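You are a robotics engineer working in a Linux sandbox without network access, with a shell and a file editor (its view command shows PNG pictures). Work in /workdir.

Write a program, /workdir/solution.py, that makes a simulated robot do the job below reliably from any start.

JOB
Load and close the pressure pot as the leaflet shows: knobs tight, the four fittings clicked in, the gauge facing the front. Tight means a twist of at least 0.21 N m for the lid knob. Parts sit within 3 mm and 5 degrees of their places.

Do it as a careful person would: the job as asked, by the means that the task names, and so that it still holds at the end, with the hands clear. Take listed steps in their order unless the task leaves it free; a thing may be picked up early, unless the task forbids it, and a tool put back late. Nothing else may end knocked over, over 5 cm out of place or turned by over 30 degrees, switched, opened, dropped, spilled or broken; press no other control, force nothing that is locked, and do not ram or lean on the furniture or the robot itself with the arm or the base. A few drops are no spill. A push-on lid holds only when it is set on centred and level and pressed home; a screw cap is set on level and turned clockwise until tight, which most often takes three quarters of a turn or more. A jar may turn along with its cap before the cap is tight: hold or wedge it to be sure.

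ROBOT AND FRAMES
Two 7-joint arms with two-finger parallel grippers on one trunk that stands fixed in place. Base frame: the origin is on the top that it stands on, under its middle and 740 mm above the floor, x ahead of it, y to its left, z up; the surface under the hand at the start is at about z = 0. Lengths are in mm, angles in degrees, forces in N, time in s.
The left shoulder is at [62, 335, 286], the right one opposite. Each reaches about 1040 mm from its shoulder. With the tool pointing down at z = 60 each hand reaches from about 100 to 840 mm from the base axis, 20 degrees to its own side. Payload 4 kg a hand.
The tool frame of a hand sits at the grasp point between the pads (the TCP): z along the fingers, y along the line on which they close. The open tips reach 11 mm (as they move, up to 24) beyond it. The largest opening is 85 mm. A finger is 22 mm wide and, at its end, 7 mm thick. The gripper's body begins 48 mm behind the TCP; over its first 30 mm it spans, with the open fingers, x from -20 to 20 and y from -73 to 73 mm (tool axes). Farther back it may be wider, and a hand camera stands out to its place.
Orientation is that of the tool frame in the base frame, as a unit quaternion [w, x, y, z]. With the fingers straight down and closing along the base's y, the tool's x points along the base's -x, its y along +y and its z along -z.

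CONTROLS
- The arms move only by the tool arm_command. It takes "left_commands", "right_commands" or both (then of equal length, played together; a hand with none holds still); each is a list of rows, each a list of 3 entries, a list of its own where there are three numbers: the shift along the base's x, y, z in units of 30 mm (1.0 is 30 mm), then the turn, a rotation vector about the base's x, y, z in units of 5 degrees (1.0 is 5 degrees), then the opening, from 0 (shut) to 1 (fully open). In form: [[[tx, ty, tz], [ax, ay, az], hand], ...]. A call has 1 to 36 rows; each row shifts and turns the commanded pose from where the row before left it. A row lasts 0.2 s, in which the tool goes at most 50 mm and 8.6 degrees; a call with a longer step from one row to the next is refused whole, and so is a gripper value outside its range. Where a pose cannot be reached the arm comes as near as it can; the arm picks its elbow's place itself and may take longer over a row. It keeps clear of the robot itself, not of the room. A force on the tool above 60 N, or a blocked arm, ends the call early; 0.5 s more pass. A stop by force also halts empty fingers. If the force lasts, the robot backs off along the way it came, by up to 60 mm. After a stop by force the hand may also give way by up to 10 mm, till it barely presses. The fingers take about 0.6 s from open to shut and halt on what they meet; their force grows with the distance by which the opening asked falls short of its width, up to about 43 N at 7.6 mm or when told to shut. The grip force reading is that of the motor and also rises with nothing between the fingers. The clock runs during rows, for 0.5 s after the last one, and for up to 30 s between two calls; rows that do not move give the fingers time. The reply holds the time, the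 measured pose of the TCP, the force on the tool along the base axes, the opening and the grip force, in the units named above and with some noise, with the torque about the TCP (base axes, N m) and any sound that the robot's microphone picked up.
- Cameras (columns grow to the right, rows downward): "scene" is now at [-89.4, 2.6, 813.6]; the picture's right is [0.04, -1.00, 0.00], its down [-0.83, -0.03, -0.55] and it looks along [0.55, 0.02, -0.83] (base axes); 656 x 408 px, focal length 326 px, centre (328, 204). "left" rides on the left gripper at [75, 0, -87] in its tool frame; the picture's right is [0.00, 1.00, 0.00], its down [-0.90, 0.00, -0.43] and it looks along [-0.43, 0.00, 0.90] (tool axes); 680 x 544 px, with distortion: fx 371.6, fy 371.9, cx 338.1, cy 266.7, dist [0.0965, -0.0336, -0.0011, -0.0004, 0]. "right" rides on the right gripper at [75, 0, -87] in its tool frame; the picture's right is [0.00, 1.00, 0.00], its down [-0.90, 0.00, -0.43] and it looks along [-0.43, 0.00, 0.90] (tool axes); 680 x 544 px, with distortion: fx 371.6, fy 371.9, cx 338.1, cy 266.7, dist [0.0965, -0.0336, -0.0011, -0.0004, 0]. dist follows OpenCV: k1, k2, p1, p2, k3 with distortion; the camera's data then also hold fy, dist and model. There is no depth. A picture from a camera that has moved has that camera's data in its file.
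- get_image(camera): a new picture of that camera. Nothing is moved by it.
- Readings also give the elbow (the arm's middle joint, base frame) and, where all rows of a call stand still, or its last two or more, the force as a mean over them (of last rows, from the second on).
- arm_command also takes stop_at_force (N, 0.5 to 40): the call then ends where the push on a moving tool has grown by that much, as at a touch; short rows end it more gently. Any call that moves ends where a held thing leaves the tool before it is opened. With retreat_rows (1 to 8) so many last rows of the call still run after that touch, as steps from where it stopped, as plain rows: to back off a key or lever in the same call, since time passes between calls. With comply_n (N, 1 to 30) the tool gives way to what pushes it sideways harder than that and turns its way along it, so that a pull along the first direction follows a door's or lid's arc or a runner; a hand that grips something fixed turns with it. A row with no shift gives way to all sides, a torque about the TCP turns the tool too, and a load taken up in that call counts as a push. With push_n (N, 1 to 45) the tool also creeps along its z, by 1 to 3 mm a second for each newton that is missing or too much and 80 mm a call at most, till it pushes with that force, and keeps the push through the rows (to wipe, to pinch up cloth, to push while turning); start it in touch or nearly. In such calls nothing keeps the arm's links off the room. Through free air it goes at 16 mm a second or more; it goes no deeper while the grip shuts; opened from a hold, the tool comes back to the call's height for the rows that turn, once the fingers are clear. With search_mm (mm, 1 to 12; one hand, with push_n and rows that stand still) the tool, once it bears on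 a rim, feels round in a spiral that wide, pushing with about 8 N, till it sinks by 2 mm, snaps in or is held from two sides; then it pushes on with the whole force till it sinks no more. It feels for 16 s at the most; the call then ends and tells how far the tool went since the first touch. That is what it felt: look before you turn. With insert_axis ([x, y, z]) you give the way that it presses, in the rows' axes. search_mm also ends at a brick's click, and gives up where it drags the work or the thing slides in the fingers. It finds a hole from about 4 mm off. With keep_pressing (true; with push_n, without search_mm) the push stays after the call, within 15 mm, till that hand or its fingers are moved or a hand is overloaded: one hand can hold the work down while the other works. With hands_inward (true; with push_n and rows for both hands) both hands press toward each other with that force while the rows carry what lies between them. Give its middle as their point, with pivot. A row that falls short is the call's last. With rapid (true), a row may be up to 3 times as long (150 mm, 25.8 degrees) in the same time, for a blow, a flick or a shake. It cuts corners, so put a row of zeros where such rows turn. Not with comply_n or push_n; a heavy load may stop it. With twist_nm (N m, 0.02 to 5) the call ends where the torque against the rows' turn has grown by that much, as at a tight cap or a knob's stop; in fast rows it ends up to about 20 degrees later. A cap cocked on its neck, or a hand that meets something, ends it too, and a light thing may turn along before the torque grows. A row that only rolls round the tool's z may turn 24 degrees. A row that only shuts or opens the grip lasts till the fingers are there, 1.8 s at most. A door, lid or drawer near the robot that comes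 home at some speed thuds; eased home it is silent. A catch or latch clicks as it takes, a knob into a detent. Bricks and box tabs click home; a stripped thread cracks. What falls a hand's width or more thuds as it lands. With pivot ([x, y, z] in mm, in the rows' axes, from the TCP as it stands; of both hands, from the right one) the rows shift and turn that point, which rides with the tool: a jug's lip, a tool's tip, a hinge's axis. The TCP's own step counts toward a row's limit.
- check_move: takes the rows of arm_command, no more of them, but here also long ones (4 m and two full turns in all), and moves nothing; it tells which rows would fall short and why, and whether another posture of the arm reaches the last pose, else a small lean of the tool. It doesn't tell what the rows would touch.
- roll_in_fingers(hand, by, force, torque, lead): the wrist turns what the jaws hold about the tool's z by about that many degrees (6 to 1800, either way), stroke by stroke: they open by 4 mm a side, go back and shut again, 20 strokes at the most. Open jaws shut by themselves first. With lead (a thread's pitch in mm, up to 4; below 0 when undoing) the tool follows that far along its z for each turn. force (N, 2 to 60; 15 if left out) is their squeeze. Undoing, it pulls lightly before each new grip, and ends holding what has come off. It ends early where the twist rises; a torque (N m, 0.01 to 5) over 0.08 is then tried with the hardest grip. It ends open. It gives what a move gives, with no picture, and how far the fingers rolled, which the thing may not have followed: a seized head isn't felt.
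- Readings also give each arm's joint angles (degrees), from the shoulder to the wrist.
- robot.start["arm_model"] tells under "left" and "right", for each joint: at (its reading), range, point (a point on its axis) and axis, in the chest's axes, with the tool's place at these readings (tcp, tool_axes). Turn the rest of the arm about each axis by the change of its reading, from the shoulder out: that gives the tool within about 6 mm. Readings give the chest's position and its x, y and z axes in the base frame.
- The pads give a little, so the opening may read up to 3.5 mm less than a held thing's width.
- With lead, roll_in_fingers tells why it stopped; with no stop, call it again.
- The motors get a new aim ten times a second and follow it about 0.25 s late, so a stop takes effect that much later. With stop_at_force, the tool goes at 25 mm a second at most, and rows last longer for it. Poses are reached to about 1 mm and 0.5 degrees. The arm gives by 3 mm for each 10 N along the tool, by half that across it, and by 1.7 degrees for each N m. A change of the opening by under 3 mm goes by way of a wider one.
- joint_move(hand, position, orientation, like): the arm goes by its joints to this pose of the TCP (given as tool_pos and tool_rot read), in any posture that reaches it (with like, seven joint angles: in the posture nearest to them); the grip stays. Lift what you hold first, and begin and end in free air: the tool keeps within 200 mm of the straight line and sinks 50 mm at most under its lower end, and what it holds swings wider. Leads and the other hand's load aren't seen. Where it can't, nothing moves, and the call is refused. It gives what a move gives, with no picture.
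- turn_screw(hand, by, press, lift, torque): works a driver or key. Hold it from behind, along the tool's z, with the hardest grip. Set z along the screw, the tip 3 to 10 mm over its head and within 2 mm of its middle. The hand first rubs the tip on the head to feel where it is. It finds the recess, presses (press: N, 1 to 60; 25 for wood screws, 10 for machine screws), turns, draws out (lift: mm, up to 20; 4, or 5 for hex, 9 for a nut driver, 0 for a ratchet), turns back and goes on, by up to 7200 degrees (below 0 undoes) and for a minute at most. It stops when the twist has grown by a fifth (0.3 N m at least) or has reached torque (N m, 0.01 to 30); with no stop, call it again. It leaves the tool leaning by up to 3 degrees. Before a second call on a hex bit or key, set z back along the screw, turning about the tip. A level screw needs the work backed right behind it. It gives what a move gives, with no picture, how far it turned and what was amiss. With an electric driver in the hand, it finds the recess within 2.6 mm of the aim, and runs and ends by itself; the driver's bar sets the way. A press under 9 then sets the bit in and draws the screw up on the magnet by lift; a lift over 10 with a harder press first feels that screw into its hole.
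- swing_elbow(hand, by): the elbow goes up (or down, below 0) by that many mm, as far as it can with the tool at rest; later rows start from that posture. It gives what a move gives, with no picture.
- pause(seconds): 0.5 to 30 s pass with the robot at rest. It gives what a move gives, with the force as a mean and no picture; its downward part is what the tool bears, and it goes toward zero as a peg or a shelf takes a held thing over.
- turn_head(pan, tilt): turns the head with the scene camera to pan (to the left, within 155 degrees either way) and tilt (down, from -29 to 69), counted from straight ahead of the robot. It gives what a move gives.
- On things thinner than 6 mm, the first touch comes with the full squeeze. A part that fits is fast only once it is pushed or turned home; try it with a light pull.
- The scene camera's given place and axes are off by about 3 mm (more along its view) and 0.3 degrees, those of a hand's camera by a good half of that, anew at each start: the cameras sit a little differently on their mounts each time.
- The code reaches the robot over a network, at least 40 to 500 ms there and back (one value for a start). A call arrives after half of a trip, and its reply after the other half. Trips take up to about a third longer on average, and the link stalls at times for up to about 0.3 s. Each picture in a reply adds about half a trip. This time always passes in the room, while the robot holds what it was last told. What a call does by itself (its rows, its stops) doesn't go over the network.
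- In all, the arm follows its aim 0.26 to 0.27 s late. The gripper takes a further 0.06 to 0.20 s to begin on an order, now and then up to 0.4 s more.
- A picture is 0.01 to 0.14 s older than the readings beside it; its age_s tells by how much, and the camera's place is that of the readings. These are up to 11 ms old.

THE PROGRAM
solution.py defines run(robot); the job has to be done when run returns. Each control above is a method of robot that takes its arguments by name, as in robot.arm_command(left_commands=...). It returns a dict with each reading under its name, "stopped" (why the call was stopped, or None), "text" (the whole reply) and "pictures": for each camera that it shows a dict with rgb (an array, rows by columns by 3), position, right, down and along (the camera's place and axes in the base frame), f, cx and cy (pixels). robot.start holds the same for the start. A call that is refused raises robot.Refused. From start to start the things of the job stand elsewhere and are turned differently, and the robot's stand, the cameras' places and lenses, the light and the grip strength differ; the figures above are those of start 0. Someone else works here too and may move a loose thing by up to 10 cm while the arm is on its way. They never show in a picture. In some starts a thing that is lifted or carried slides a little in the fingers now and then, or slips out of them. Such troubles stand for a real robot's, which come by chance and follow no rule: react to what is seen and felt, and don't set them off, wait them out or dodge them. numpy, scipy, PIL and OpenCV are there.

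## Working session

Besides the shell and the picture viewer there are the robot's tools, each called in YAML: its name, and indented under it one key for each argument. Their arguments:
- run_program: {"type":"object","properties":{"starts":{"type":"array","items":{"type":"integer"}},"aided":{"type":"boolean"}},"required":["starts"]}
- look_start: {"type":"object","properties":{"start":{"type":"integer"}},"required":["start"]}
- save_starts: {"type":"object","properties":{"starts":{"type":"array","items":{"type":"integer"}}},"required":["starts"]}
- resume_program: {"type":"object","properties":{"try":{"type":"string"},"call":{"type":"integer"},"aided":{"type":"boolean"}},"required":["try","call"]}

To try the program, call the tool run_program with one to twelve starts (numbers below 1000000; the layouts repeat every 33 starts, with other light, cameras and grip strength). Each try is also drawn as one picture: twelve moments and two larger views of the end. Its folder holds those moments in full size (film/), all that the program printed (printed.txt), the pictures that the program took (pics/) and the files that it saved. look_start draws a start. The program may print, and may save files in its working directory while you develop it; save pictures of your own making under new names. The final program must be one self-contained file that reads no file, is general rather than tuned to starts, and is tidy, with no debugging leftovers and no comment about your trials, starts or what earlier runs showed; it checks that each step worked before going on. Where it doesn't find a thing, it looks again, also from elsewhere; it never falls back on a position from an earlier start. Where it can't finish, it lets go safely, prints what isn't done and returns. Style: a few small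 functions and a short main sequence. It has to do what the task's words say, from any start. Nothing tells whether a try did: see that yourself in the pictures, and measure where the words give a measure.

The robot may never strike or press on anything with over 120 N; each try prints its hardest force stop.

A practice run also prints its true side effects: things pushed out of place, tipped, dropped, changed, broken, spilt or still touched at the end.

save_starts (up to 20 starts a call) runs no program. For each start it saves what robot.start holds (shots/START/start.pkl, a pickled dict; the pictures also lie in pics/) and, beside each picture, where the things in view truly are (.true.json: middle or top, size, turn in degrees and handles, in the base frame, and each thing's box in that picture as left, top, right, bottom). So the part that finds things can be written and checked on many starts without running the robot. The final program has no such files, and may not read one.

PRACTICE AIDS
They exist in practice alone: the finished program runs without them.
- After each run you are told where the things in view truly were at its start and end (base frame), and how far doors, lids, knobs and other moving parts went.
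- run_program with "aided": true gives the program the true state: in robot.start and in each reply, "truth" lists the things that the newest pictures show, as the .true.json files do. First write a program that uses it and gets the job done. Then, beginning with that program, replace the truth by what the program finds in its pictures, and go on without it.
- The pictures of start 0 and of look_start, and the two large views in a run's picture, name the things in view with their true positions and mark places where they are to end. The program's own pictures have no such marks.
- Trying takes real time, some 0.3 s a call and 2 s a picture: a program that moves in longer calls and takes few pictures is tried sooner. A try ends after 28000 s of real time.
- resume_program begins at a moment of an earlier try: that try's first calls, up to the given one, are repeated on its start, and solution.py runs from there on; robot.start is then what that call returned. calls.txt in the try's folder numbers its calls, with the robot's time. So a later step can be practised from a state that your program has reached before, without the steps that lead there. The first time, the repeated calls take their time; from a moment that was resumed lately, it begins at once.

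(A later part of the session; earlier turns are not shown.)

```bash
cd /workdir; mkdir -p dev; cat > dev/tr.py <<'E'
import json,pickle,numpy as np
def truth(s):
    out={}
    for c in ['scene','left','right']:
        d=json.load(open(f'/workdir/shots/{s}/pics/000_{c}.true.json'))
        for t in d['things']:
            out[(t['name'],tuple(t['centre']))]=t
    return list(out.values())
def start(s): return pickle.load(open(f'/workdir/shots/{s}/start.pkl','rb'))
E
cd dev; python3 -c "
from tr import *
import collections
by=collections.defaultdict(list)
for s in range(20):
    for t in truth(s): by[t['name']].append((s,t['centre'],t['size'],t['yaw'],t['tilt'],t['foot_top_z'],[ (k,v) for k,v in t.items() if k not in ('name','centre','size','yaw','tilt','foot_top_z','box')]))
for k,v in by.items():
    print(k)
    for x in v: print('  ',*x)
"
```

```text
sealant bottle
   0 [627.0, 276.0, 57.0] [56.0, 56.0, 113.0] 41.0 0 [0.0, 113.0] []
   1 [569.0, 335.0, 57.0] [56.0, 56.0, 113.0] 175.0 0 [0.0, 113.0] []
   2 [513.0, 173.0, 57.0] [56.0, 56.0, 113.0] -24.0 0 [0.0, 113.0] []
   3 [476.0, 87.0, 57.0] [56.0, 56.0, 113.0] -30.0 0 [0.0, 113.0] []
   4 [491.0, 406.0, 57.0] [56.0, 56.0, 113.0] 165.0 0 [0.0, 113.0] []
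   5 [556.0, 253.0, 57.0] [56.0, 56.0, 113.0] -48.0 0 [0.0, 113.0] []
   6 [155.0, 165.0, 57.0] [56.0, 56.0, 113.0] 166.0 0 [0.0, 113.0] []
   7 [143.0, -95.0, 57.0] [56.0, 56.0, 113.0] -11.0 0 [0.0, 113.0] []
   8 [443.0, 313.0, 57.0] [56.0, 56.0, 113.0] -116.0 0 [0.0, 113.0] []
   9 [488.0, 361.0, 57.0] [56.0, 56.0, 113.0] -96.0 0 [0.0, 113.0] []
   10 [542.0, 294.0, 57.0] [56.0, 56.0, 113.0] 30.0 0 [0.0, 113.0] []
   11 [463.0, 162.0, 57.0] [56.0, 56.0, 113.0] 69.0 0 [0.0, 113.0] []
   12 [488.0, 152.0, 57.0] [56.0, 56.0, 113.0] 173.0 0 [0.0, 113.0] []
   13 [385.0, 388.0, 57.0] [56.0, 56.0, 113.0] 163.0 0 [0.0, 113.0] []
   14 [622.0, 257.0, 57.0] [56.0, 56.0, 113.0] 16.0 0 [0.0, 113.0] []
   15 [568.0, 282.0, 57.0] [56.0, 56.0, 113.0] 115.0 0 [0.0, 113.0] []
   16 [162.0, 35.0, 57.0] [56.0, 56.0, 113.0] 153.0 0 [0.0, 113.0] []
   17 [460.0, 74.0, 57.0] [56.0, 56.0, 113.0] 91.0 0 [0.0, 113.0] []
   18 [376.0, 274.0, 57.0] [56.0, 56.0, 113.0] 173.0 0 [0.0, 113.0] []
   19 [479.0, 271.0, 57.0] [56.0, 56.0, 113.0] 32.0 0 [0.0, 113.0] []
neck strainer
   0 [353.0, 336.0, 50.0] [34.0, 32.0, 95.0] 161.0 0 [3.0, 98.0] []
   1 [477.0, 203.0, 48.0] [34.0, 32.0, 95.0] -151.0 0 [0.0, 95.0] []
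   2 [598.0, 419.0, 48.0] [34.0, 32.0, 95.0] 15.0 0 [0.0, 95.0] []
   3 [338.0, 45.0, 48.0] [34.0, 32.0, 95.0] -90.0 0 [0.0, 95.0] []
   4 [150.0, 374.0, 48.0] [34.0, 32.0, 95.0] 39.0 0 [0.0, 95.0] []
   5 [493.0, 572.0, 48.0] [34.0, 32.0, 95.0] 155.0 0 [0.0, 95.0] []
   6 [309.0, 225.0, 48.0] [34.0, 32.0, 95.0] -117.0 0 [0.0, 95.0] []
   7 [407.0, 152.0, 48.0] [34.0, 32.0, 95.0] -73.0 0 [0.0, 95.0] []
   8 [547.0, 389.0, 48.0] [34.0, 32.0, 95.0] 167.0 0 [0.0, 95.0] []
   9 [569.0, 73.0, 48.0] [34.0, 32.0, 95.0] 9.0 0 [0.0, 95.0] []
   10 [207.0, 125.0, 48.0] [34.0, 32.0, 95.0] 165.0 0 [0.0, 95.0] []
   11 [117.0, -59.0, 48.0] [34.0, 32.0, 95.0] -108.0 0 [0.0, 95.0] []
   12 [596.0, 152.0, 48.0] [34.0, 32.0, 95.0] -163.0 0 [0.0, 95.0] []
   13 [430.0, 522.0, 48.0] [34.0, 32.0, 95.0] -51.0 0 [0.0, 95.0] []
   14 [163.0, 327.0, 48.0] [34.0, 32.0, 95.0] 6.0 0 [0.0, 95.0] []
   15 [246.0, 576.0, 48.0] [34.0, 32.0, 95.0] -38.0 0 [0.0, 95.0] []
   16 [316.0, 490.0, 48.0] [34.0, 32.0, 95.0] 126.0 0 [0.0, 95.0] []
   17 [477.0, 361.0, 48.0] [34.0, 32.0, 95.0] -132.0 0 [0.0, 95.0] []
   18 [468.0, 108.0, 48.0] [34.0, 32.0, 95.0] -104.0 0 [0.0, 95.0] []
   19 [392.0, 511.0, 48.0] [34.0, 32.0, 95.0] -91.0 0 [0.0, 95.0] []
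lid seal
   0 [281.0, 193.0, 16.0] [127.0, 127.0, 7.0] -90.0 0 [12.0, 19.0] []
   1 [339.0, 248.0, 16.0] [127.0, 127.0, 7.0] -77.0 0 [12.0, 19.0] []
   2 [257.0, 270.0, 16.0] [127.0, 127.0, 7.0] -117.0 0 [12.0, 19.0] []
   3 [294.0, 192.0, 16.0] [127.0, 127.0, 7.0] -96.0 0 [12.0, 19.0] []
   4 [308.0, 330.0, 16.0] [127.0, 127.0, 7.0] -105.0 0 [12.0, 19.0] []
   5 [228.0, 361.0, 16.0] [127.0, 127.0, 7.0] -79.0 0 [12.0, 19.0] []
   6 [418.0, 169.0, 16.0] [127.0, 127.0, 7.0] -82.0 0 [12.0, 19.0] []
   7 [285.0, -91.0, 16.0] [127.0, 127.0, 7.0] -12.0 0 [12.0, 19.0] []
   8 [301.0, 319.0, 16.0] [127.0, 127.0, 7.0] -82.0 0 [12.0, 19.0] []
   9 [268.0, 182.0, 16.0] [127.0, 127.0, 7.0] -84.0 0 [12.0, 19.0] []
   10 [407.0, 269.0, 16.0] [127.0, 127.0, 7.0] -94.0 0 [12.0, 19.0] []
   11 [355.0, -13.0, 16.0] [127.0, 127.0, 7.0] 7.0 0 [12.0, 19.0] []
   12 [243.0, 171.0, 16.0] [127.0, 127.0, 7.0] -67.0 0 [12.0, 19.0] []
   13 [225.0, 361.0, 16.0] [127.0, 127.0, 7.0] -117.0 0 [12.0, 19.0] []
   14 [307.0, 235.0, 16.0] [127.0, 127.0, 7.0] -88.0 0 [12.0, 19.0] []
   15 [229.0, 372.0, 16.0] [127.0, 127.0, 7.0] -80.0 0 [12.0, 19.0] []
   16 [313.0, 259.0, 16.0] [127.0, 127.0, 7.0] -112.0 0 [12.0, 19.0] []
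   17 [248.0, 161.0, 16.0] [127.0, 127.0, 7.0] -68.0 0 [12.0, 19.0] []
   18 [318.0, 27.0, 16.0] [127.0, 127.0, 7.0] 10.0 0 [12.0, 19.0] []
   19 [303.0, 364.0, 16.0] [127.0, 127.0, 7.0] -93.0 0 [12.0, 19.0] []
pot lid
   0 [294.0, -287.0, 31.0] [173.0, 157.0, 38.0] 178.0 0 [12.0, 50.0] []
   1 [296.0, -197.0, 30.0] [173.0, 157.0, 38.0] 61.0 8 [-2.0, 63.0] []
   2 [196.0, -135.0, 27.0] [173.0, 157.0, 38.0] 84.0 6 [-2.0, 56.0] []
   3 [235.0, -339.0, 28.0] [173.0, 157.0, 38.0] 114.0 6 [-1.0, 58.0] []
   4 [243.0, -191.0, 27.0] [173.0, 157.0, 38.0] -137.0 6 [-3.0, 56.0] []
   5 [234.0, -174.0, 25.0] [173.0, 157.0, 38.0] -15.0 5 [0.0, 51.0] []
   6 [248.0, -354.0, 25.0] [173.0, 157.0, 38.0] -108.0 5 [-5.0, 54.0] []
   7 [727.0, -148.0, 31.0] [173.0, 157.0, 38.0] -136.0 9 [-4.0, 65.0] []
   8 [283.0, -134.0, 31.0] [173.0, 157.0, 38.0] -171.0 0 [12.0, 50.0] []
   9 [249.0, -276.0, 26.0] [173.0, 157.0, 38.0] -89.0 7 [-6.0, 59.0] []
   10 [293.0, -236.0, 31.0] [173.0, 157.0, 38.0] 85.0 9 [-2.0, 64.0] []
   11 [796.0, -214.0, 26.0] [173.0, 157.0, 38.0] 96.0 5 [0.0, 53.0] []
   12 [271.0, -361.0, 27.0] [173.0, 157.0, 38.0] 50.0 6 [-4.0, 57.0] []
   13 [268.0, -60.0, 31.0] [173.0, 157.0, 38.0] 0.0 0 [12.0, 50.0] []
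   14 [220.0, -217.0, 26.0] [173.0, 157.0, 38.0] -87.0 7 [-7.0, 58.0] []
   15 [243.0, -77.0, 31.0] [173.0, 157.0, 38.0] 165.0 0 [12.0, 50.0] []
   16 [220.0, -170.0, 27.0] [173.0, 157.0, 38.0] -43.0 6 [-2.0, 56.0] []
   17 [268.0, -304.0, 25.0] [173.0, 157.0, 38.0] -30.0 6 [-6.0, 56.0] []
   18 [732.0, -248.0, 24.0] [173.0, 157.0, 38.0] 74.0 5 [-5.0, 54.0] []
   19 [160.0, -89.0, 25.0] [173.0, 157.0, 38.0] -174.0 6 [-5.0, 56.0] []
lid knob
   0 [255.0, 85.0, 12.0] [32.0, 37.0, 23.0] 12.0 0 [0.0, 23.0] []
   0 [333.0, -107.0, 12.0] [32.0, 37.0, 23.0] 6.0 0 [0.0, 23.0] []
   0 [297.0, -28.0, 12.0] [32.0, 37.0, 23.0] -56.0 0 [0.0, 23.0] []
   1 [333.0, 123.0, 12.0] [32.0, 37.0, 23.0] -104.0 0 [0.0, 23.0] []
   1 [267.0, 130.0, 12.0] [32.0, 37.0, 23.0] -115.0 0 [0.0, 23.0] []
   1 [237.0, 40.0, 12.0] [32.0, 37.0, 23.0] 73.0 0 [0.0, 23.0] []
   2 [265.0, 138.0, 12.0] [32.0, 37.0, 23.0] -100.0 0 [0.0, 23.0] []
   2 [235.0, 77.0, 12.0] [32.0, 37.0, 23.0] -74.0 0 [0.0, 23.0] []
   2 [222.0, -5.0, 12.0] [32.0, 37.0, 23.0] -102.0 0 [0.0, 23.0] []
   3 [278.0, 75.0, 12.0] [32.0, 37.0, 23.0] -58.0 0 [0.0, 23.0] []
   3 [287.0, -37.0, 12.0] [32.0, 37.0, 23.0] 73.0 0 [0.0, 23.0] []
   3 [269.0, -140.0, 12.0] [32.0, 37.0, 23.0] -171.0 0 [0.0, 23.0] []
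   4 [270.0, 147.0, 12.0] [32.0, 37.0, 23.0] -78.0 0 [0.0, 23.0] []
   4 [344.0, -9.0, 12.0] [32.0, 37.0, 23.0] -128.0 0 [0.0, 23.0] []
   4 [275.0, 36.0, 12.0] [32.0, 37.0, 23.0] -154.0 0 [0.0, 23.0] []
   5 [203.0, 171.0, 12.0] [32.0, 37.0, 23.0] -87.0 0 [0.0, 23.0] []
   5 [330.0, 116.0, 12.0] [32.0, 37.0, 23.0] -90.0 0 [0.0, 23.0] []
   5 [265.0, 179.0, 12.0] [32.0, 37.0, 23.0] 110.0 0 [0.0, 23.0] []
   6 [290.0, 45.0, 12.0] [32.0, 37.0, 23.0] -102.0 0 [0.0, 23.0] []
   6 [241.0, -16.0, 12.0] [32.0, 37.0, 23.0] -170.0 0 [0.0, 23.0] []
   6 [323.0, -100.0, 12.0] [32.0, 37.0, 23.0] -57.0 0 [0.0, 23.0] []
   7 [504.0, -16.0, 12.0] [32.0, 37.0, 23.0] -169.0 0 [0.0, 23.0] []
   7 [479.0, -103.0, 12.0] [32.0, 37.0, 23.0] 2.0 0 [0.0, 23.0] []
   7 [567.0, -59.0, 12.0] [32.0, 37.0, 23.0] -42.0 0 [0.0, 23.0] []
   8 [192.0, 97.0, 12.0] [32.0, 37.0, 23.0] 168.0 0 [0.0, 23.0] []
   8 [239.0, 186.0, 12.0] [32.0, 37.0, 23.0] -117.0 0 [0.0, 23.0] []
   8 [270.0, 16.0, 12.0] [32.0, 37.0, 23.0] -117.0 0 [0.0, 23.0] []
   9 [211.0, 6.0, 12.0] [32.0, 37.0, 23.0] -101.0 0 [0.0, 23.0] []
   9 [315.0, 15.0, 12.0] [32.0, 37.0, 23.0] 45.0 0 [0.0, 23.0] []
   9 [268.0, -58.0, 12.0] [32.0, 37.0, 23.0] -105.0 0 [0.0, 23.0] []
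   10 [270.0, 220.0, 12.0] [32.0, 37.0, 23.0] -102.0 0 [0.0, 23.0] []
   10 [299.0, 129.0, 12.0] [32.0, 37.0, 23.0] 124.0 0 [0.0, 23.0] []
   10 [240.0, -47.0, 12.0] [32.0, 37.0, 23.0] -65.0 0 [0.0, 23.0] []
   11 [424.0, -169.0, 12.0] [32.0, 37.0, 23.0] 5.0 0 [0.0, 23.0] []
   11 [486.0, -119.0, 12.0] [32.0, 37.0, 23.0] -12.0 0 [0.0, 23.0] []
   11 [610.0, -106.0, 12.0] [32.0, 37.0, 23.0] 14.0 0 [0.0, 23.0] []
   12 [277.0, 24.0, 12.0] [32.0, 37.0, 23.0] 100.0 0 [0.0, 23.0] []
   12 [295.0, -35.0, 12.0] [32.0, 37.0, 23.0] -79.0 0 [0.0, 23.0] []
   12 [215.0, -154.0, 12.0] [32.0, 37.0, 23.0] 105.0 0 [0.0, 23.0] []
   13 [200.0, 235.0, 12.0] [32.0, 37.0, 23.0] -119.0 0 [0.0, 23.0] []
   13 [207.0, 167.0, 12.0] [32.0, 37.0, 23.0] -171.0 0 [0.0, 23.0] []
   13 [152.0, 136.0, 12.0] [32.0, 37.0, 23.0] -76.0 0 [0.0, 23.0] []
   14 [332.0, -3.0, 12.0] [32.0, 37.0, 23.0] -99.0 0 [0.0, 23.0] []
   14 [247.0, 103.0, 12.0] [32.0, 37.0, 23.0] -76.0 0 [0.0, 23.0] []
   14 [269.0, -23.0, 12.0] [32.0, 37.0, 23.0] -77.0 0 [0.0, 23.0] []
   15 [149.0, 176.0, 12.0] [32.0, 37.0, 23.0] -148.0 0 [0.0, 23.0] []
   15 [339.0, 276.0, 12.0] [32.0, 37.0, 23.0] -80.0 0 [0.0, 23.0] []
   15 [253.0, 141.0, 12.0] [32.0, 37.0, 23.0] -118.0 0 [0.0, 23.0] []
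   16 [236.0, 131.0, 12.0] [32.0, 37.0, 23.0] -76.0 0 [0.0, 23.0] []
   16 [299.0, 82.0, 12.0] [32.0, 37.0, 23.0] -96.0 0 [0.0, 23.0] []
   16 [283.0, 14.0, 12.0] [32.0, 37.0, 23.0] 16.0 0 [0.0, 23.0] []
   17 [381.0, 119.0, 12.0] [32.0, 37.0, 23.0] -91.0 0 [0.0, 23.0] []
   17 [308.0, -104.0, 12.0] [32.0, 37.0, 23.0] -18.0 0 [0.0, 23.0] []
   17 [201.0, -7.0, 12.0] [32.0, 37.0, 23.0] -25.0 0 [0.0, 23.0] []
   18 [448.0, -132.0, 12.0] [32.0, 37.0, 23.0] 143.0 0 [0.0, 23.0] []
   18 [546.0, -93.0, 12.0] [32.0, 37.0, 23.0] 0.0 0 [0.0, 23.0] []
   18 [628.0, -56.0, 12.0] [32.0, 37.0, 23.0] 16.0 0 [0.0, 23.0] []
   19 [275.0, 258.0, 12.0] [32.0, 37.0, 23.0] -72.0 0 [0.0, 23.0] []
   19 [228.0, 158.0, 12.0] [32.0, 37.0, 23.0] -112.0 0 [0.0, 23.0] []
   19 [155.0, 88.0, 12.0] [32.0, 37.0, 23.0] 110.0 0 [0.0, 23.0] []
dip tube
   0 [456.0, 200.0, 90.0] [19.0, 19.0, 156.0] -58.0 0 [12.0, 168.0] []
   1 [429.0, 407.0, 90.0] [19.0, 19.0, 156.0] -70.0 0 [12.0, 168.0] []
   2 [485.0, 290.0, 90.0] [19.0, 19.0, 156.0] -96.0 0 [12.0, 168.0] []
   3 [584.0, 186.0, 90.0] [19.0, 19.0, 156.0] -120.0 0 [12.0, 168.0] []
   4 [465.0, 313.0, 90.0] [19.0, 19.0, 156.0] -111.0 0 [12.0, 168.0] []
   5 [583.0, 428.0, 90.0] [19.0, 19.0, 156.0] -113.0 0 [12.0, 168.0] []
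   6 [475.0, 304.0, 90.0] [19.0, 19.0, 156.0] -110.0 0 [12.0, 168.0] []
   7 [244.0, 102.0, 90.0] [19.0, 19.0, 156.0] 31.0 0 [12.0, 168.0] []
   8 [459.0, 425.0, 90.0] [19.0, 19.0, 156.0] -86.0 0 [12.0, 168.0] []
   9 [441.0, 272.0, 90.0] [19.0, 19.0, 156.0] -68.0 0 [12.0, 168.0] []
   10 [448.0, 390.0, 90.0] [19.0, 19.0, 156.0] -94.0 0 [12.0, 168.0] []
   11 [317.0, 155.0, 90.0] [19.0, 19.0, 156.0] -25.0 0 [12.0, 168.0] []
   12 [477.0, 289.0, 90.0] [19.0, 19.0, 156.0] -111.0 0 [12.0, 168.0] []
   13 [485.0, 416.0, 90.0] [19.0, 19.0, 156.0] -106.0 0 [12.0, 168.0] []
   14 [450.0, 341.0, 90.0] [19.0, 19.0, 156.0] -103.0 0 [12.0, 168.0] []
   15 [432.0, 455.0, 90.0] [19.0, 19.0, 156.0] -109.0 0 [12.0, 168.0] []
   16 [468.0, 335.0, 90.0] [19.0, 19.0, 156.0] -73.0 0 [12.0, 168.0] []
   17 [471.0, 200.0, 90.0] [19.0, 19.0, 156.0] -128.0 0 [12.0, 168.0] []
   18 [188.0, 36.0, 90.0] [19.0, 19.0, 156.0] -17.0 0 [12.0, 168.0] []
   19 [472.0, 404.0, 90.0] [19.0, 19.0, 156.0] -107.0 0 [12.0, 168.0] []
pressure gauge
   0 [515.0, -150.0, 34.0] [43.0, 22.0, 67.0] 129.0 0 [0.0, 68.0] []
   1 [432.0, -43.0, 34.0] [43.0, 22.0, 67.0] 157.0 0 [0.0, 68.0] []
   2 [408.0, -93.0, 34.0] [43.0, 22.0, 67.0] -130.0 0 [0.0, 68.0] []
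   3 [309.0, -264.0, 15.0] [43.0, 22.0, 67.0] -53.0 79 [-8.0, 38.0] []
   4 [432.0, -5.0, 34.0] [43.0, 22.0, 67.0] -42.0 0 [0.0, 68.0] []
   5 [375.0, 29.0, 34.0] [43.0, 22.0, 67.0] 85.0 0 [0.0, 68.0] []
   6 [432.0, -203.0, 34.0] [43.0, 22.0, 67.0] -121.0 0 [0.0, 68.0] []
   7 [581.0, 55.0, 34.0] [43.0, 22.0, 67.0] -105.0 0 [0.0, 68.0] []
   8 [269.0, 59.0, 17.0] [43.0, 22.0, 67.0] -144.0 69 [-15.0, 50.0] []
   9 [436.0, -145.0, 34.0] [43.0, 22.0, 67.0] -26.0 0 [0.0, 68.0] []
   10 [439.0, -140.0, 34.0] [43.0, 22.0, 67.0] 116.0 0 [0.0, 68.0] []
   11 [672.0, 65.0, 34.0] [43.0, 22.0, 67.0] -151.0 0 [0.0, 68.0] []
   12 [374.0, -163.0, 34.0] [43.0, 22.0, 67.0] 42.0 0 [0.0, 68.0] []
   13 [441.0, 70.0, 34.0] [43.0, 22.0, 67.0] 105.0 0 [0.0, 68.0] []
   14 [443.0, -68.0, 34.0] [43.0, 22.0, 67.0] 112.0 0 [0.0, 68.0] []
   15 [410.0, 59.0, 34.0] [43.0, 22.0, 67.0] 35.0 0 [0.0, 68.0] []
   16 [412.0, -24.0, 34.0] [43.0, 22.0, 67.0] -10.0 0 [0.0, 68.0] []
   17 [459.0, -199.0, 34.0] [43.0, 22.0, 67.0] 67.0 0 [0.0, 68.0] []
   18 [626.0, -165.0, 16.0] [43.0, 22.0, 67.0] 81.0 67 [-17.0, 50.0] []
   19 [394.0, 48.0, 34.0] [43.0, 22.0, 67.0] 21.0 0 [0.0, 68.0] []
safety valve
   0 [536.0, 44.0, 24.0] [20.0, 20.0, 48.0] 148.0 0 [0.0, 48.0] []
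   1 [335.0, 45.0, 24.0] [20.0, 20.0, 48.0] -158.0 0 [0.0, 48.0] []
   2 [351.0, -267.0, 24.0] [20.0, 20.0, 48.0] -165.0 0 [0.0, 48.0] []
   3 [514.0, -59.0, 24.0] [20.0, 20.0, 48.0] 34.0 0 [0.0, 48.0] []
   4 [226.0, 11.0, 24.0] [20.0, 20.0, 48.0] 84.0 0 [0.0, 48.0] []
   5 [204.0, 36.0, 24.0] [20.0, 20.0, 48.0] 132.0 0 [0.0, 48.0] []
   6 [550.0, 31.0, 24.0] [20.0, 20.0, 48.0] -61.0 0 [0.0, 48.0] []
   7 [485.0, 155.0, 24.0] [20.0, 20.0, 48.0] -142.0 0 [0.0, 48.0] []
   8 [557.0, -115.0, 24.0] [20.0, 20.0, 48.0] 104.0 0 [0.0, 48.0] []
   9 [415.0, -264.0, 24.0] [20.0, 20.0, 48.0] 127.0 0 [0.0, 48.0] []
   10 [435.0, -213.0, 24.0] [20.0, 20.0, 48.0] 172.0 0 [0.0, 48.0] []
   11 [647.0, -179.0, 24.0] [20.0, 20.0, 48.0] 149.0 0 [0.0, 48.0] []
   12 [205.0, -98.0, 24.0] [20.0, 20.0, 48.0] -100.0 0 [0.0, 48.0] []
   13 [502.0, -95.0, 24.0] [20.0, 20.0, 48.0] 50.0 0 [0.0, 48.0] []
   14 [302.0, -60.0, 10.0] [20.0, 20.0, 48.0] 35.0 90 [-3.0, 22.0] []
   15 [528.0, -13.0, 24.0] [20.0, 20.0, 48.0] -14.0 0 [0.0, 48.0] []
   16 [412.0, -252.0, 24.0] [20.0, 20.0, 48.0] -42.0 0 [0.0, 48.0] []
   17 [536.0, 57.0, 24.0] [20.0, 20.0, 48.0] 158.0 0 [0.0, 48.0] []
   18 [924.0, 105.0, 24.0] [20.0, 20.0, 48.0] -40.0 0 [0.0, 48.0] []
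   19 [285.0, 92.0, 24.0] [20.0, 20.0, 48.0] 82.0 0 [0.0, 48.0] []
air regulator
   0 [565.0, -288.0, 26.0] [26.0, 26.0, 52.0] -20.0 0 [0.0, 52.0] []
   1 [542.0, -246.0, 26.0] [26.0, 26.0, 52.0] -177.0 0 [0.0, 52.0] []
   2 [561.0, -81.0, 26.0] [26.0, 26.0, 52.0] -117.0 0 [0.0, 52.0] []
   3 [507.0, -131.0, 26.0] [26.0, 26.0, 52.0] 174.0 0 [0.0, 52.0] []
   4 [508.0, -196.0, 26.0] [26.0, 26.0, 52.0] -131.0 0 [0.0, 52.0] []
   5 [395.0, 96.0, 34.0] [26.0, 26.0, 52.0] -74.0 0 [8.0, 60.0] []
   6 [438.0, -140.0, 26.0] [26.0, 26.0, 52.0] -66.0 0 [0.0, 52.0] []
   7 [668.0, 218.0, 26.0] [26.0, 26.0, 52.0] -105.0 0 [0.0, 52.0] []
   8 [421.0, -125.0, 12.0] [26.0, 26.0, 52.0] -48.0 86 [-4.0, 29.0] []
   9 [565.0, -285.0, 26.0] [26.0, 26.0, 52.0] -121.0 0 [0.0, 52.0] []
   10 [507.0, 8.0, 26.0] [26.0, 26.0, 52.0] 139.0 0 [0.0, 52.0] []
   11 [919.0, 123.0, 26.0] [26.0, 26.0, 52.0] -75.0 0 [0.0, 52.0] []
   12 [518.0, -33.0, 26.0] [26.0, 26.0, 52.0] 3.0 0 [0.0, 52.0] []
   13 [148.0, 26.0, 26.0] [26.0, 26.0, 52.0] 174.0 0 [0.0, 52.0] []
   14 [453.0, -287.0, 26.0] [26.0, 26.0, 52.0] -50.0 0 [0.0, 52.0] []
   15 [505.0, -114.0, 26.0] [26.0, 26.0, 52.0] -94.0 0 [0.0, 52.0] []
   16 [477.0, -143.0, 26.0] [26.0, 26.0, 52.0] 175.0 0 [0.0, 52.0] []
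   17 [531.0, -49.0, 26.0] [26.0, 26.0, 52.0] -138.0 0 [0.0, 52.0] []
   18 [889.0, 28.0, 26.0] [26.0, 26.0, 52.0] -178.0 0 [0.0, 52.0] []
   19 [472.0, -4.0, 15.0] [26.0, 26.0, 52.0] 91.0 74 [-8.0, 37.0] []
fittings rack
   0 [485.0, -270.0, 13.0] [176.0, 56.0, 25.0] -90.0 0 [0.0, 25.0] []
   1 [485.0, -170.0, 13.0] [176.0, 56.0, 25.0] -90.0 0 [0.0, 25.0] []
   2 [457.0, -185.0, 13.0] [176.0, 56.0, 25.0] -73.0 0 [0.0, 25.0] []
   3 [490.0, -299.0, 13.0] [176.0, 56.0, 25.0] -94.0 0 [0.0, 25.0] []
   4 [435.0, -120.0, 13.0] [176.0, 56.0, 25.0] -90.0 0 [0.0, 25.0] []
   5 [426.0, -1.0, 13.0] [176.0, 56.0, 25.0] -75.0 0 [0.0, 25.0] []
   6 [485.0, -270.0, 13.0] [176.0, 56.0, 25.0] -90.0 0 [0.0, 25.0] []
   8 [466.0, -59.0, 13.0] [176.0, 56.0, 25.0] -76.0 0 [0.0, 25.0] []
   9 [485.0, -270.0, 13.0] [176.0, 56.0, 25.0] -90.0 0 [0.0, 25.0] []
   10 [498.0, -213.0, 13.0] [176.0, 56.0, 25.0] -82.0 0 [0.0, 25.0] []
   11 [723.0, 116.0, 13.0] [176.0, 56.0, 25.0] 11.0 0 [0.0, 25.0] []
   12 [485.0, -270.0, 13.0] [176.0, 56.0, 25.0] -90.0 0 [0.0, 25.0] []
   13 [435.0, -70.0, 13.0] [176.0, 56.0, 25.0] -90.0 0 [0.0, 25.0] []
   14 [466.0, -168.0, 13.0] [176.0, 56.0, 25.0] -93.0 0 [0.0, 25.0] []
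   15 [435.0, -70.0, 13.0] [176.0, 56.0, 25.0] -90.0 0 [0.0, 25.0] []
   16 [519.0, -124.0, 13.0] [176.0, 56.0, 25.0] -71.0 0 [0.0, 25.0] []
   17 [463.0, -297.0, 13.0] [176.0, 56.0, 25.0] -111.0 0 [0.0, 25.0] []
   19 [421.0, -54.0, 13.0] [176.0, 56.0, 25.0] -86.0 0 [0.0, 25.0] []
lid rest
   0 [331.0, -274.0, 6.0] [82.0, 100.0, 12.0] -120.0 0 [0.0, 12.0] []
   1 [309.0, -152.0, 6.0] [82.0, 100.0, 12.0] -111.0 0 [0.0, 12.0] []
   2 [288.0, -146.0, 6.0] [82.0, 100.0, 12.0] -86.0 0 [0.0, 12.0] []
   3 [266.0, -269.0, 6.0] [82.0, 100.0, 12.0] -89.0 0 [0.0, 12.0] []
   4 [242.0, -98.0, 6.0] [82.0, 100.0, 12.0] -82.0 0 [0.0, 12.0] []
   5 [283.0, -73.0, 6.0] [82.0, 100.0, 12.0] -105.0 0 [0.0, 12.0] []
   6 [277.0, -244.0, 6.0] [82.0, 100.0, 12.0] -105.0 0 [0.0, 12.0] []
   7 [673.0, -112.0, 6.0] [82.0, 100.0, 12.0] 4.0 0 [0.0, 12.0] []
   8 [322.0, -136.0, 6.0] [82.0, 100.0, 12.0] -101.0 0 [0.0, 12.0] []
   9 [324.0, -202.0, 6.0] [82.0, 100.0, 12.0] -90.0 0 [0.0, 12.0] []
   10 [342.0, -195.0, 6.0] [82.0, 100.0, 12.0] -88.0 0 [0.0, 12.0] []
   12 [342.0, -306.0, 6.0] [82.0, 100.0, 12.0] -112.0 0 [0.0, 12.0] []
   13 [267.0, -30.0, 6.0] [82.0, 100.0, 12.0] -79.0 0 [0.0, 12.0] []
   14 [314.0, -154.0, 6.0] [82.0, 100.0, 12.0] -72.0 0 [0.0, 12.0] []
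   15 [265.0, -79.0, 6.0] [82.0, 100.0, 12.0] -107.0 0 [0.0, 12.0] []
   17 [304.0, -197.0, 6.0] [82.0, 100.0, 12.0] -77.0 0 [0.0, 12.0] []
   19 [260.0, -58.0, 6.0] [82.0, 100.0, 12.0] -76.0 0 [0.0, 12.0] []
leaflet
   0 [697.0, -237.0, 133.0] [420.0, 193.0, 265.0] -90.0 0 [0.0, 265.0] []
   3 [681.0, -260.0, 133.0] [420.0, 193.0, 265.0] -89.0 0 [0.0, 265.0] []
   4 [649.0, -100.0, 133.0] [420.0, 193.0, 265.0] -90.0 0 [0.0, 265.0] []
   5 [675.0, -95.0, 133.0] [420.0, 193.0, 265.0] -88.0 0 [0.0, 265.0] []
   8 [687.0, -114.0, 133.0] [420.0, 193.0, 265.0] -89.0 0 [0.0, 265.0] []
   11 [750.0, 299.0, 133.0] [420.0, 193.0, 265.0] 0.0 0 [0.0, 265.0] []
   12 [666.0, -285.0, 133.0] [420.0, 193.0, 265.0] -89.0 0 [0.0, 265.0] []
   13 [634.0, -20.0, 133.0] [420.0, 193.0, 265.0] -89.0 0 [0.0, 265.0] []
   14 [652.0, -88.0, 133.0] [420.0, 193.0, 265.0] -82.0 0 [0.0, 265.0] []
   15 [649.0, -50.0, 133.0] [420.0, 193.0, 265.0] -90.0 0 [0.0, 265.0] []
   16 [699.0, -150.0, 133.0] [420.0, 193.0, 265.0] -90.0 0 [0.0, 265.0] []
   18 [650.0, 269.0, 133.0] [420.0, 193.0, 265.0] 3.0 0 [0.0, 265.0] []
   19 [591.0, -83.0, 133.0] [420.0, 193.0, 265.0] -91.0 0 [0.0, 265.0] []
strainer rack
   0 [396.0, 315.0, 43.0] [56.0, 56.0, 86.0] -78.0 0 [0.0, 86.0] []
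   1 [340.0, 405.0, 43.0] [56.0, 56.0, 86.0] -90.0 0 [0.0, 86.0] []
   2 [340.0, 405.0, 43.0] [56.0, 56.0, 86.0] -90.0 0 [0.0, 86.0] []
   3 [340.0, 305.0, 43.0] [56.0, 56.0, 86.0] -90.0 0 [0.0, 86.0] []
   4 [290.0, 455.0, 43.0] [56.0, 56.0, 86.0] -90.0 0 [0.0, 86.0] []
   5 [340.0, 505.0, 43.0] [56.0, 56.0, 86.0] -90.0 0 [0.0, 86.0] []
   6 [340.0, 305.0, 43.0] [56.0, 56.0, 86.0] -90.0 0 [0.0, 86.0] []
   7 [145.0, -10.0, 43.0] [56.0, 56.0, 86.0] 0.0 0 [0.0, 86.0] []
   8 [340.0, 455.0, 43.0] [56.0, 56.0, 86.0] -90.0 0 [0.0, 86.0] []
   9 [340.0, 305.0, 43.0] [56.0, 56.0, 86.0] -90.0 0 [0.0, 86.0] []
   10 [340.0, 405.0, 43.0] [56.0, 56.0, 86.0] -90.0 0 [0.0, 86.0] []
   11 [195.0, -60.0, 43.0] [56.0, 56.0, 86.0] 0.0 0 [0.0, 86.0] []
   12 [340.0, 305.0, 43.0] [56.0, 56.0, 86.0] -90.0 0 [0.0, 86.0] []
   13 [290.0, 505.0, 43.0] [56.0, 56.0, 86.0] -90.0 0 [0.0, 86.0] []
   14 [340.0, 405.0, 43.0] [56.0, 56.0, 86.0] -90.0 0 [0.0, 86.0] []
   15 [290.0, 505.0, 43.0] [56.0, 56.0, 86.0] -90.0 0 [0.0, 86.0] []
   16 [340.0, 405.0, 43.0] [56.0, 56.0, 86.0] -90.0 0 [0.0, 86.0] []
   17 [340.0, 305.0, 43.0] [56.0, 56.0, 86.0] -90.0 0 [0.0, 86.0] []
   18 [195.0, -60.0, 43.0] [56.0, 56.0, 86.0] 0.0 0 [0.0, 86.0] []
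   19 [290.0, 505.0, 43.0] [56.0, 56.0, 86.0] -90.0 0 [0.0, 86.0] []
tube stand
   0 [456.0, 200.0, 70.0] [64.0, 64.0, 140.0] -58.0 0 [0.0, 140.0] []
   1 [429.0, 407.0, 70.0] [64.0, 64.0, 140.0] -70.0 0 [0.0, 140.0] []
   2 [485.0, 290.0, 70.0] [64.0, 64.0, 140.0] -96.0 0 [0.0, 140.0] []
   4 [465.0, 313.0, 70.0] [64.0, 64.0, 140.0] -111.0 0 [0.0, 140.0] []
   5 [583.0, 428.0, 70.0] [64.0, 64.0, 140.0] -113.0 0 [0.0, 140.0] []
   6 [475.0, 304.0, 70.0] [64.0, 64.0, 140.0] -110.0 0 [0.0, 140.0] []
   7 [244.0, 102.0, 70.0] [64.0, 64.0, 140.0] 31.0 0 [0.0, 140.0] []
   9 [441.0, 272.0, 70.0] [64.0, 64.0, 140.0] -68.0 0 [0.0, 140.0] []
   10 [448.0, 390.0, 70.0] [64.0, 64.0, 140.0] -94.0 0 [0.0, 140.0] []
   11 [317.0, 155.0, 70.0] [64.0, 64.0, 140.0] -25.0 0 [0.0, 140.0] []
   13 [485.0, 416.0, 70.0] [64.0, 64.0, 140.0] -106.0 0 [0.0, 140.0] []
   14 [450.0, 341.0, 70.0] [64.0, 64.0, 140.0] -103.0 0 [0.0, 140.0] []
   15 [432.0, 455.0, 70.0] [64.0, 64.0, 140.0] -109.0 0 [0.0, 140.0] []
   16 [468.0, 335.0, 70.0] [64.0, 64.0, 140.0] -73.0 0 [0.0, 140.0] []
   17 [471.0, 200.0, 70.0] [64.0, 64.0, 140.0] -128.0 0 [0.0, 140.0] []
   18 [188.0, 36.0, 70.0] [64.0, 64.0, 140.0] -17.0 0 [0.0, 140.0] []
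   19 [472.0, 404.0, 70.0] [64.0, 64.0, 140.0] -107.0 0 [0.0, 140.0] []
seal rest
   1 [339.0, 248.0, 6.0] [92.0, 124.0, 12.0] -77.0 0 [0.0, 12.0] []
   2 [257.0, 270.0, 6.0] [92.0, 124.0, 12.0] -117.0 0 [0.0, 12.0] []
   3 [294.0, 192.0, 6.0] [92.0, 124.0, 12.0] -96.0 0 [0.0, 12.0] []
   6 [418.0, 169.0, 6.0] [92.0, 124.0, 12.0] -82.0 0 [0.0, 12.0] []
   7 [285.0, -91.0, 6.0] [92.0, 124.0, 12.0] -12.0 0 [0.0, 12.0] []
   8 [301.0, 319.0, 6.0] [92.0, 124.0, 12.0] -82.0 0 [0.0, 12.0] []
   9 [268.0, 182.0, 6.0] [92.0, 124.0, 12.0] -84.0 0 [0.0, 12.0] []
   10 [407.0, 269.0, 6.0] [92.0, 124.0, 12.0] -94.0 0 [0.0, 12.0] []
   11 [355.0, -13.0, 6.0] [92.0, 124.0, 12.0] 7.0 0 [0.0, 12.0] []
   12 [243.0, 171.0, 6.0] [92.0, 124.0, 12.0] -67.0 0 [0.0, 12.0] []
   16 [313.0, 259.0, 6.0] [92.0, 124.0, 12.0] -112.0 0 [0.0, 12.0] []
   17 [248.0, 161.0, 6.0] [92.0, 124.0, 12.0] -68.0 0 [0.0, 12.0] []
   18 [318.0, 27.0, 6.0] [92.0, 124.0, 12.0] 10.0 0 [0.0, 12.0] []
```

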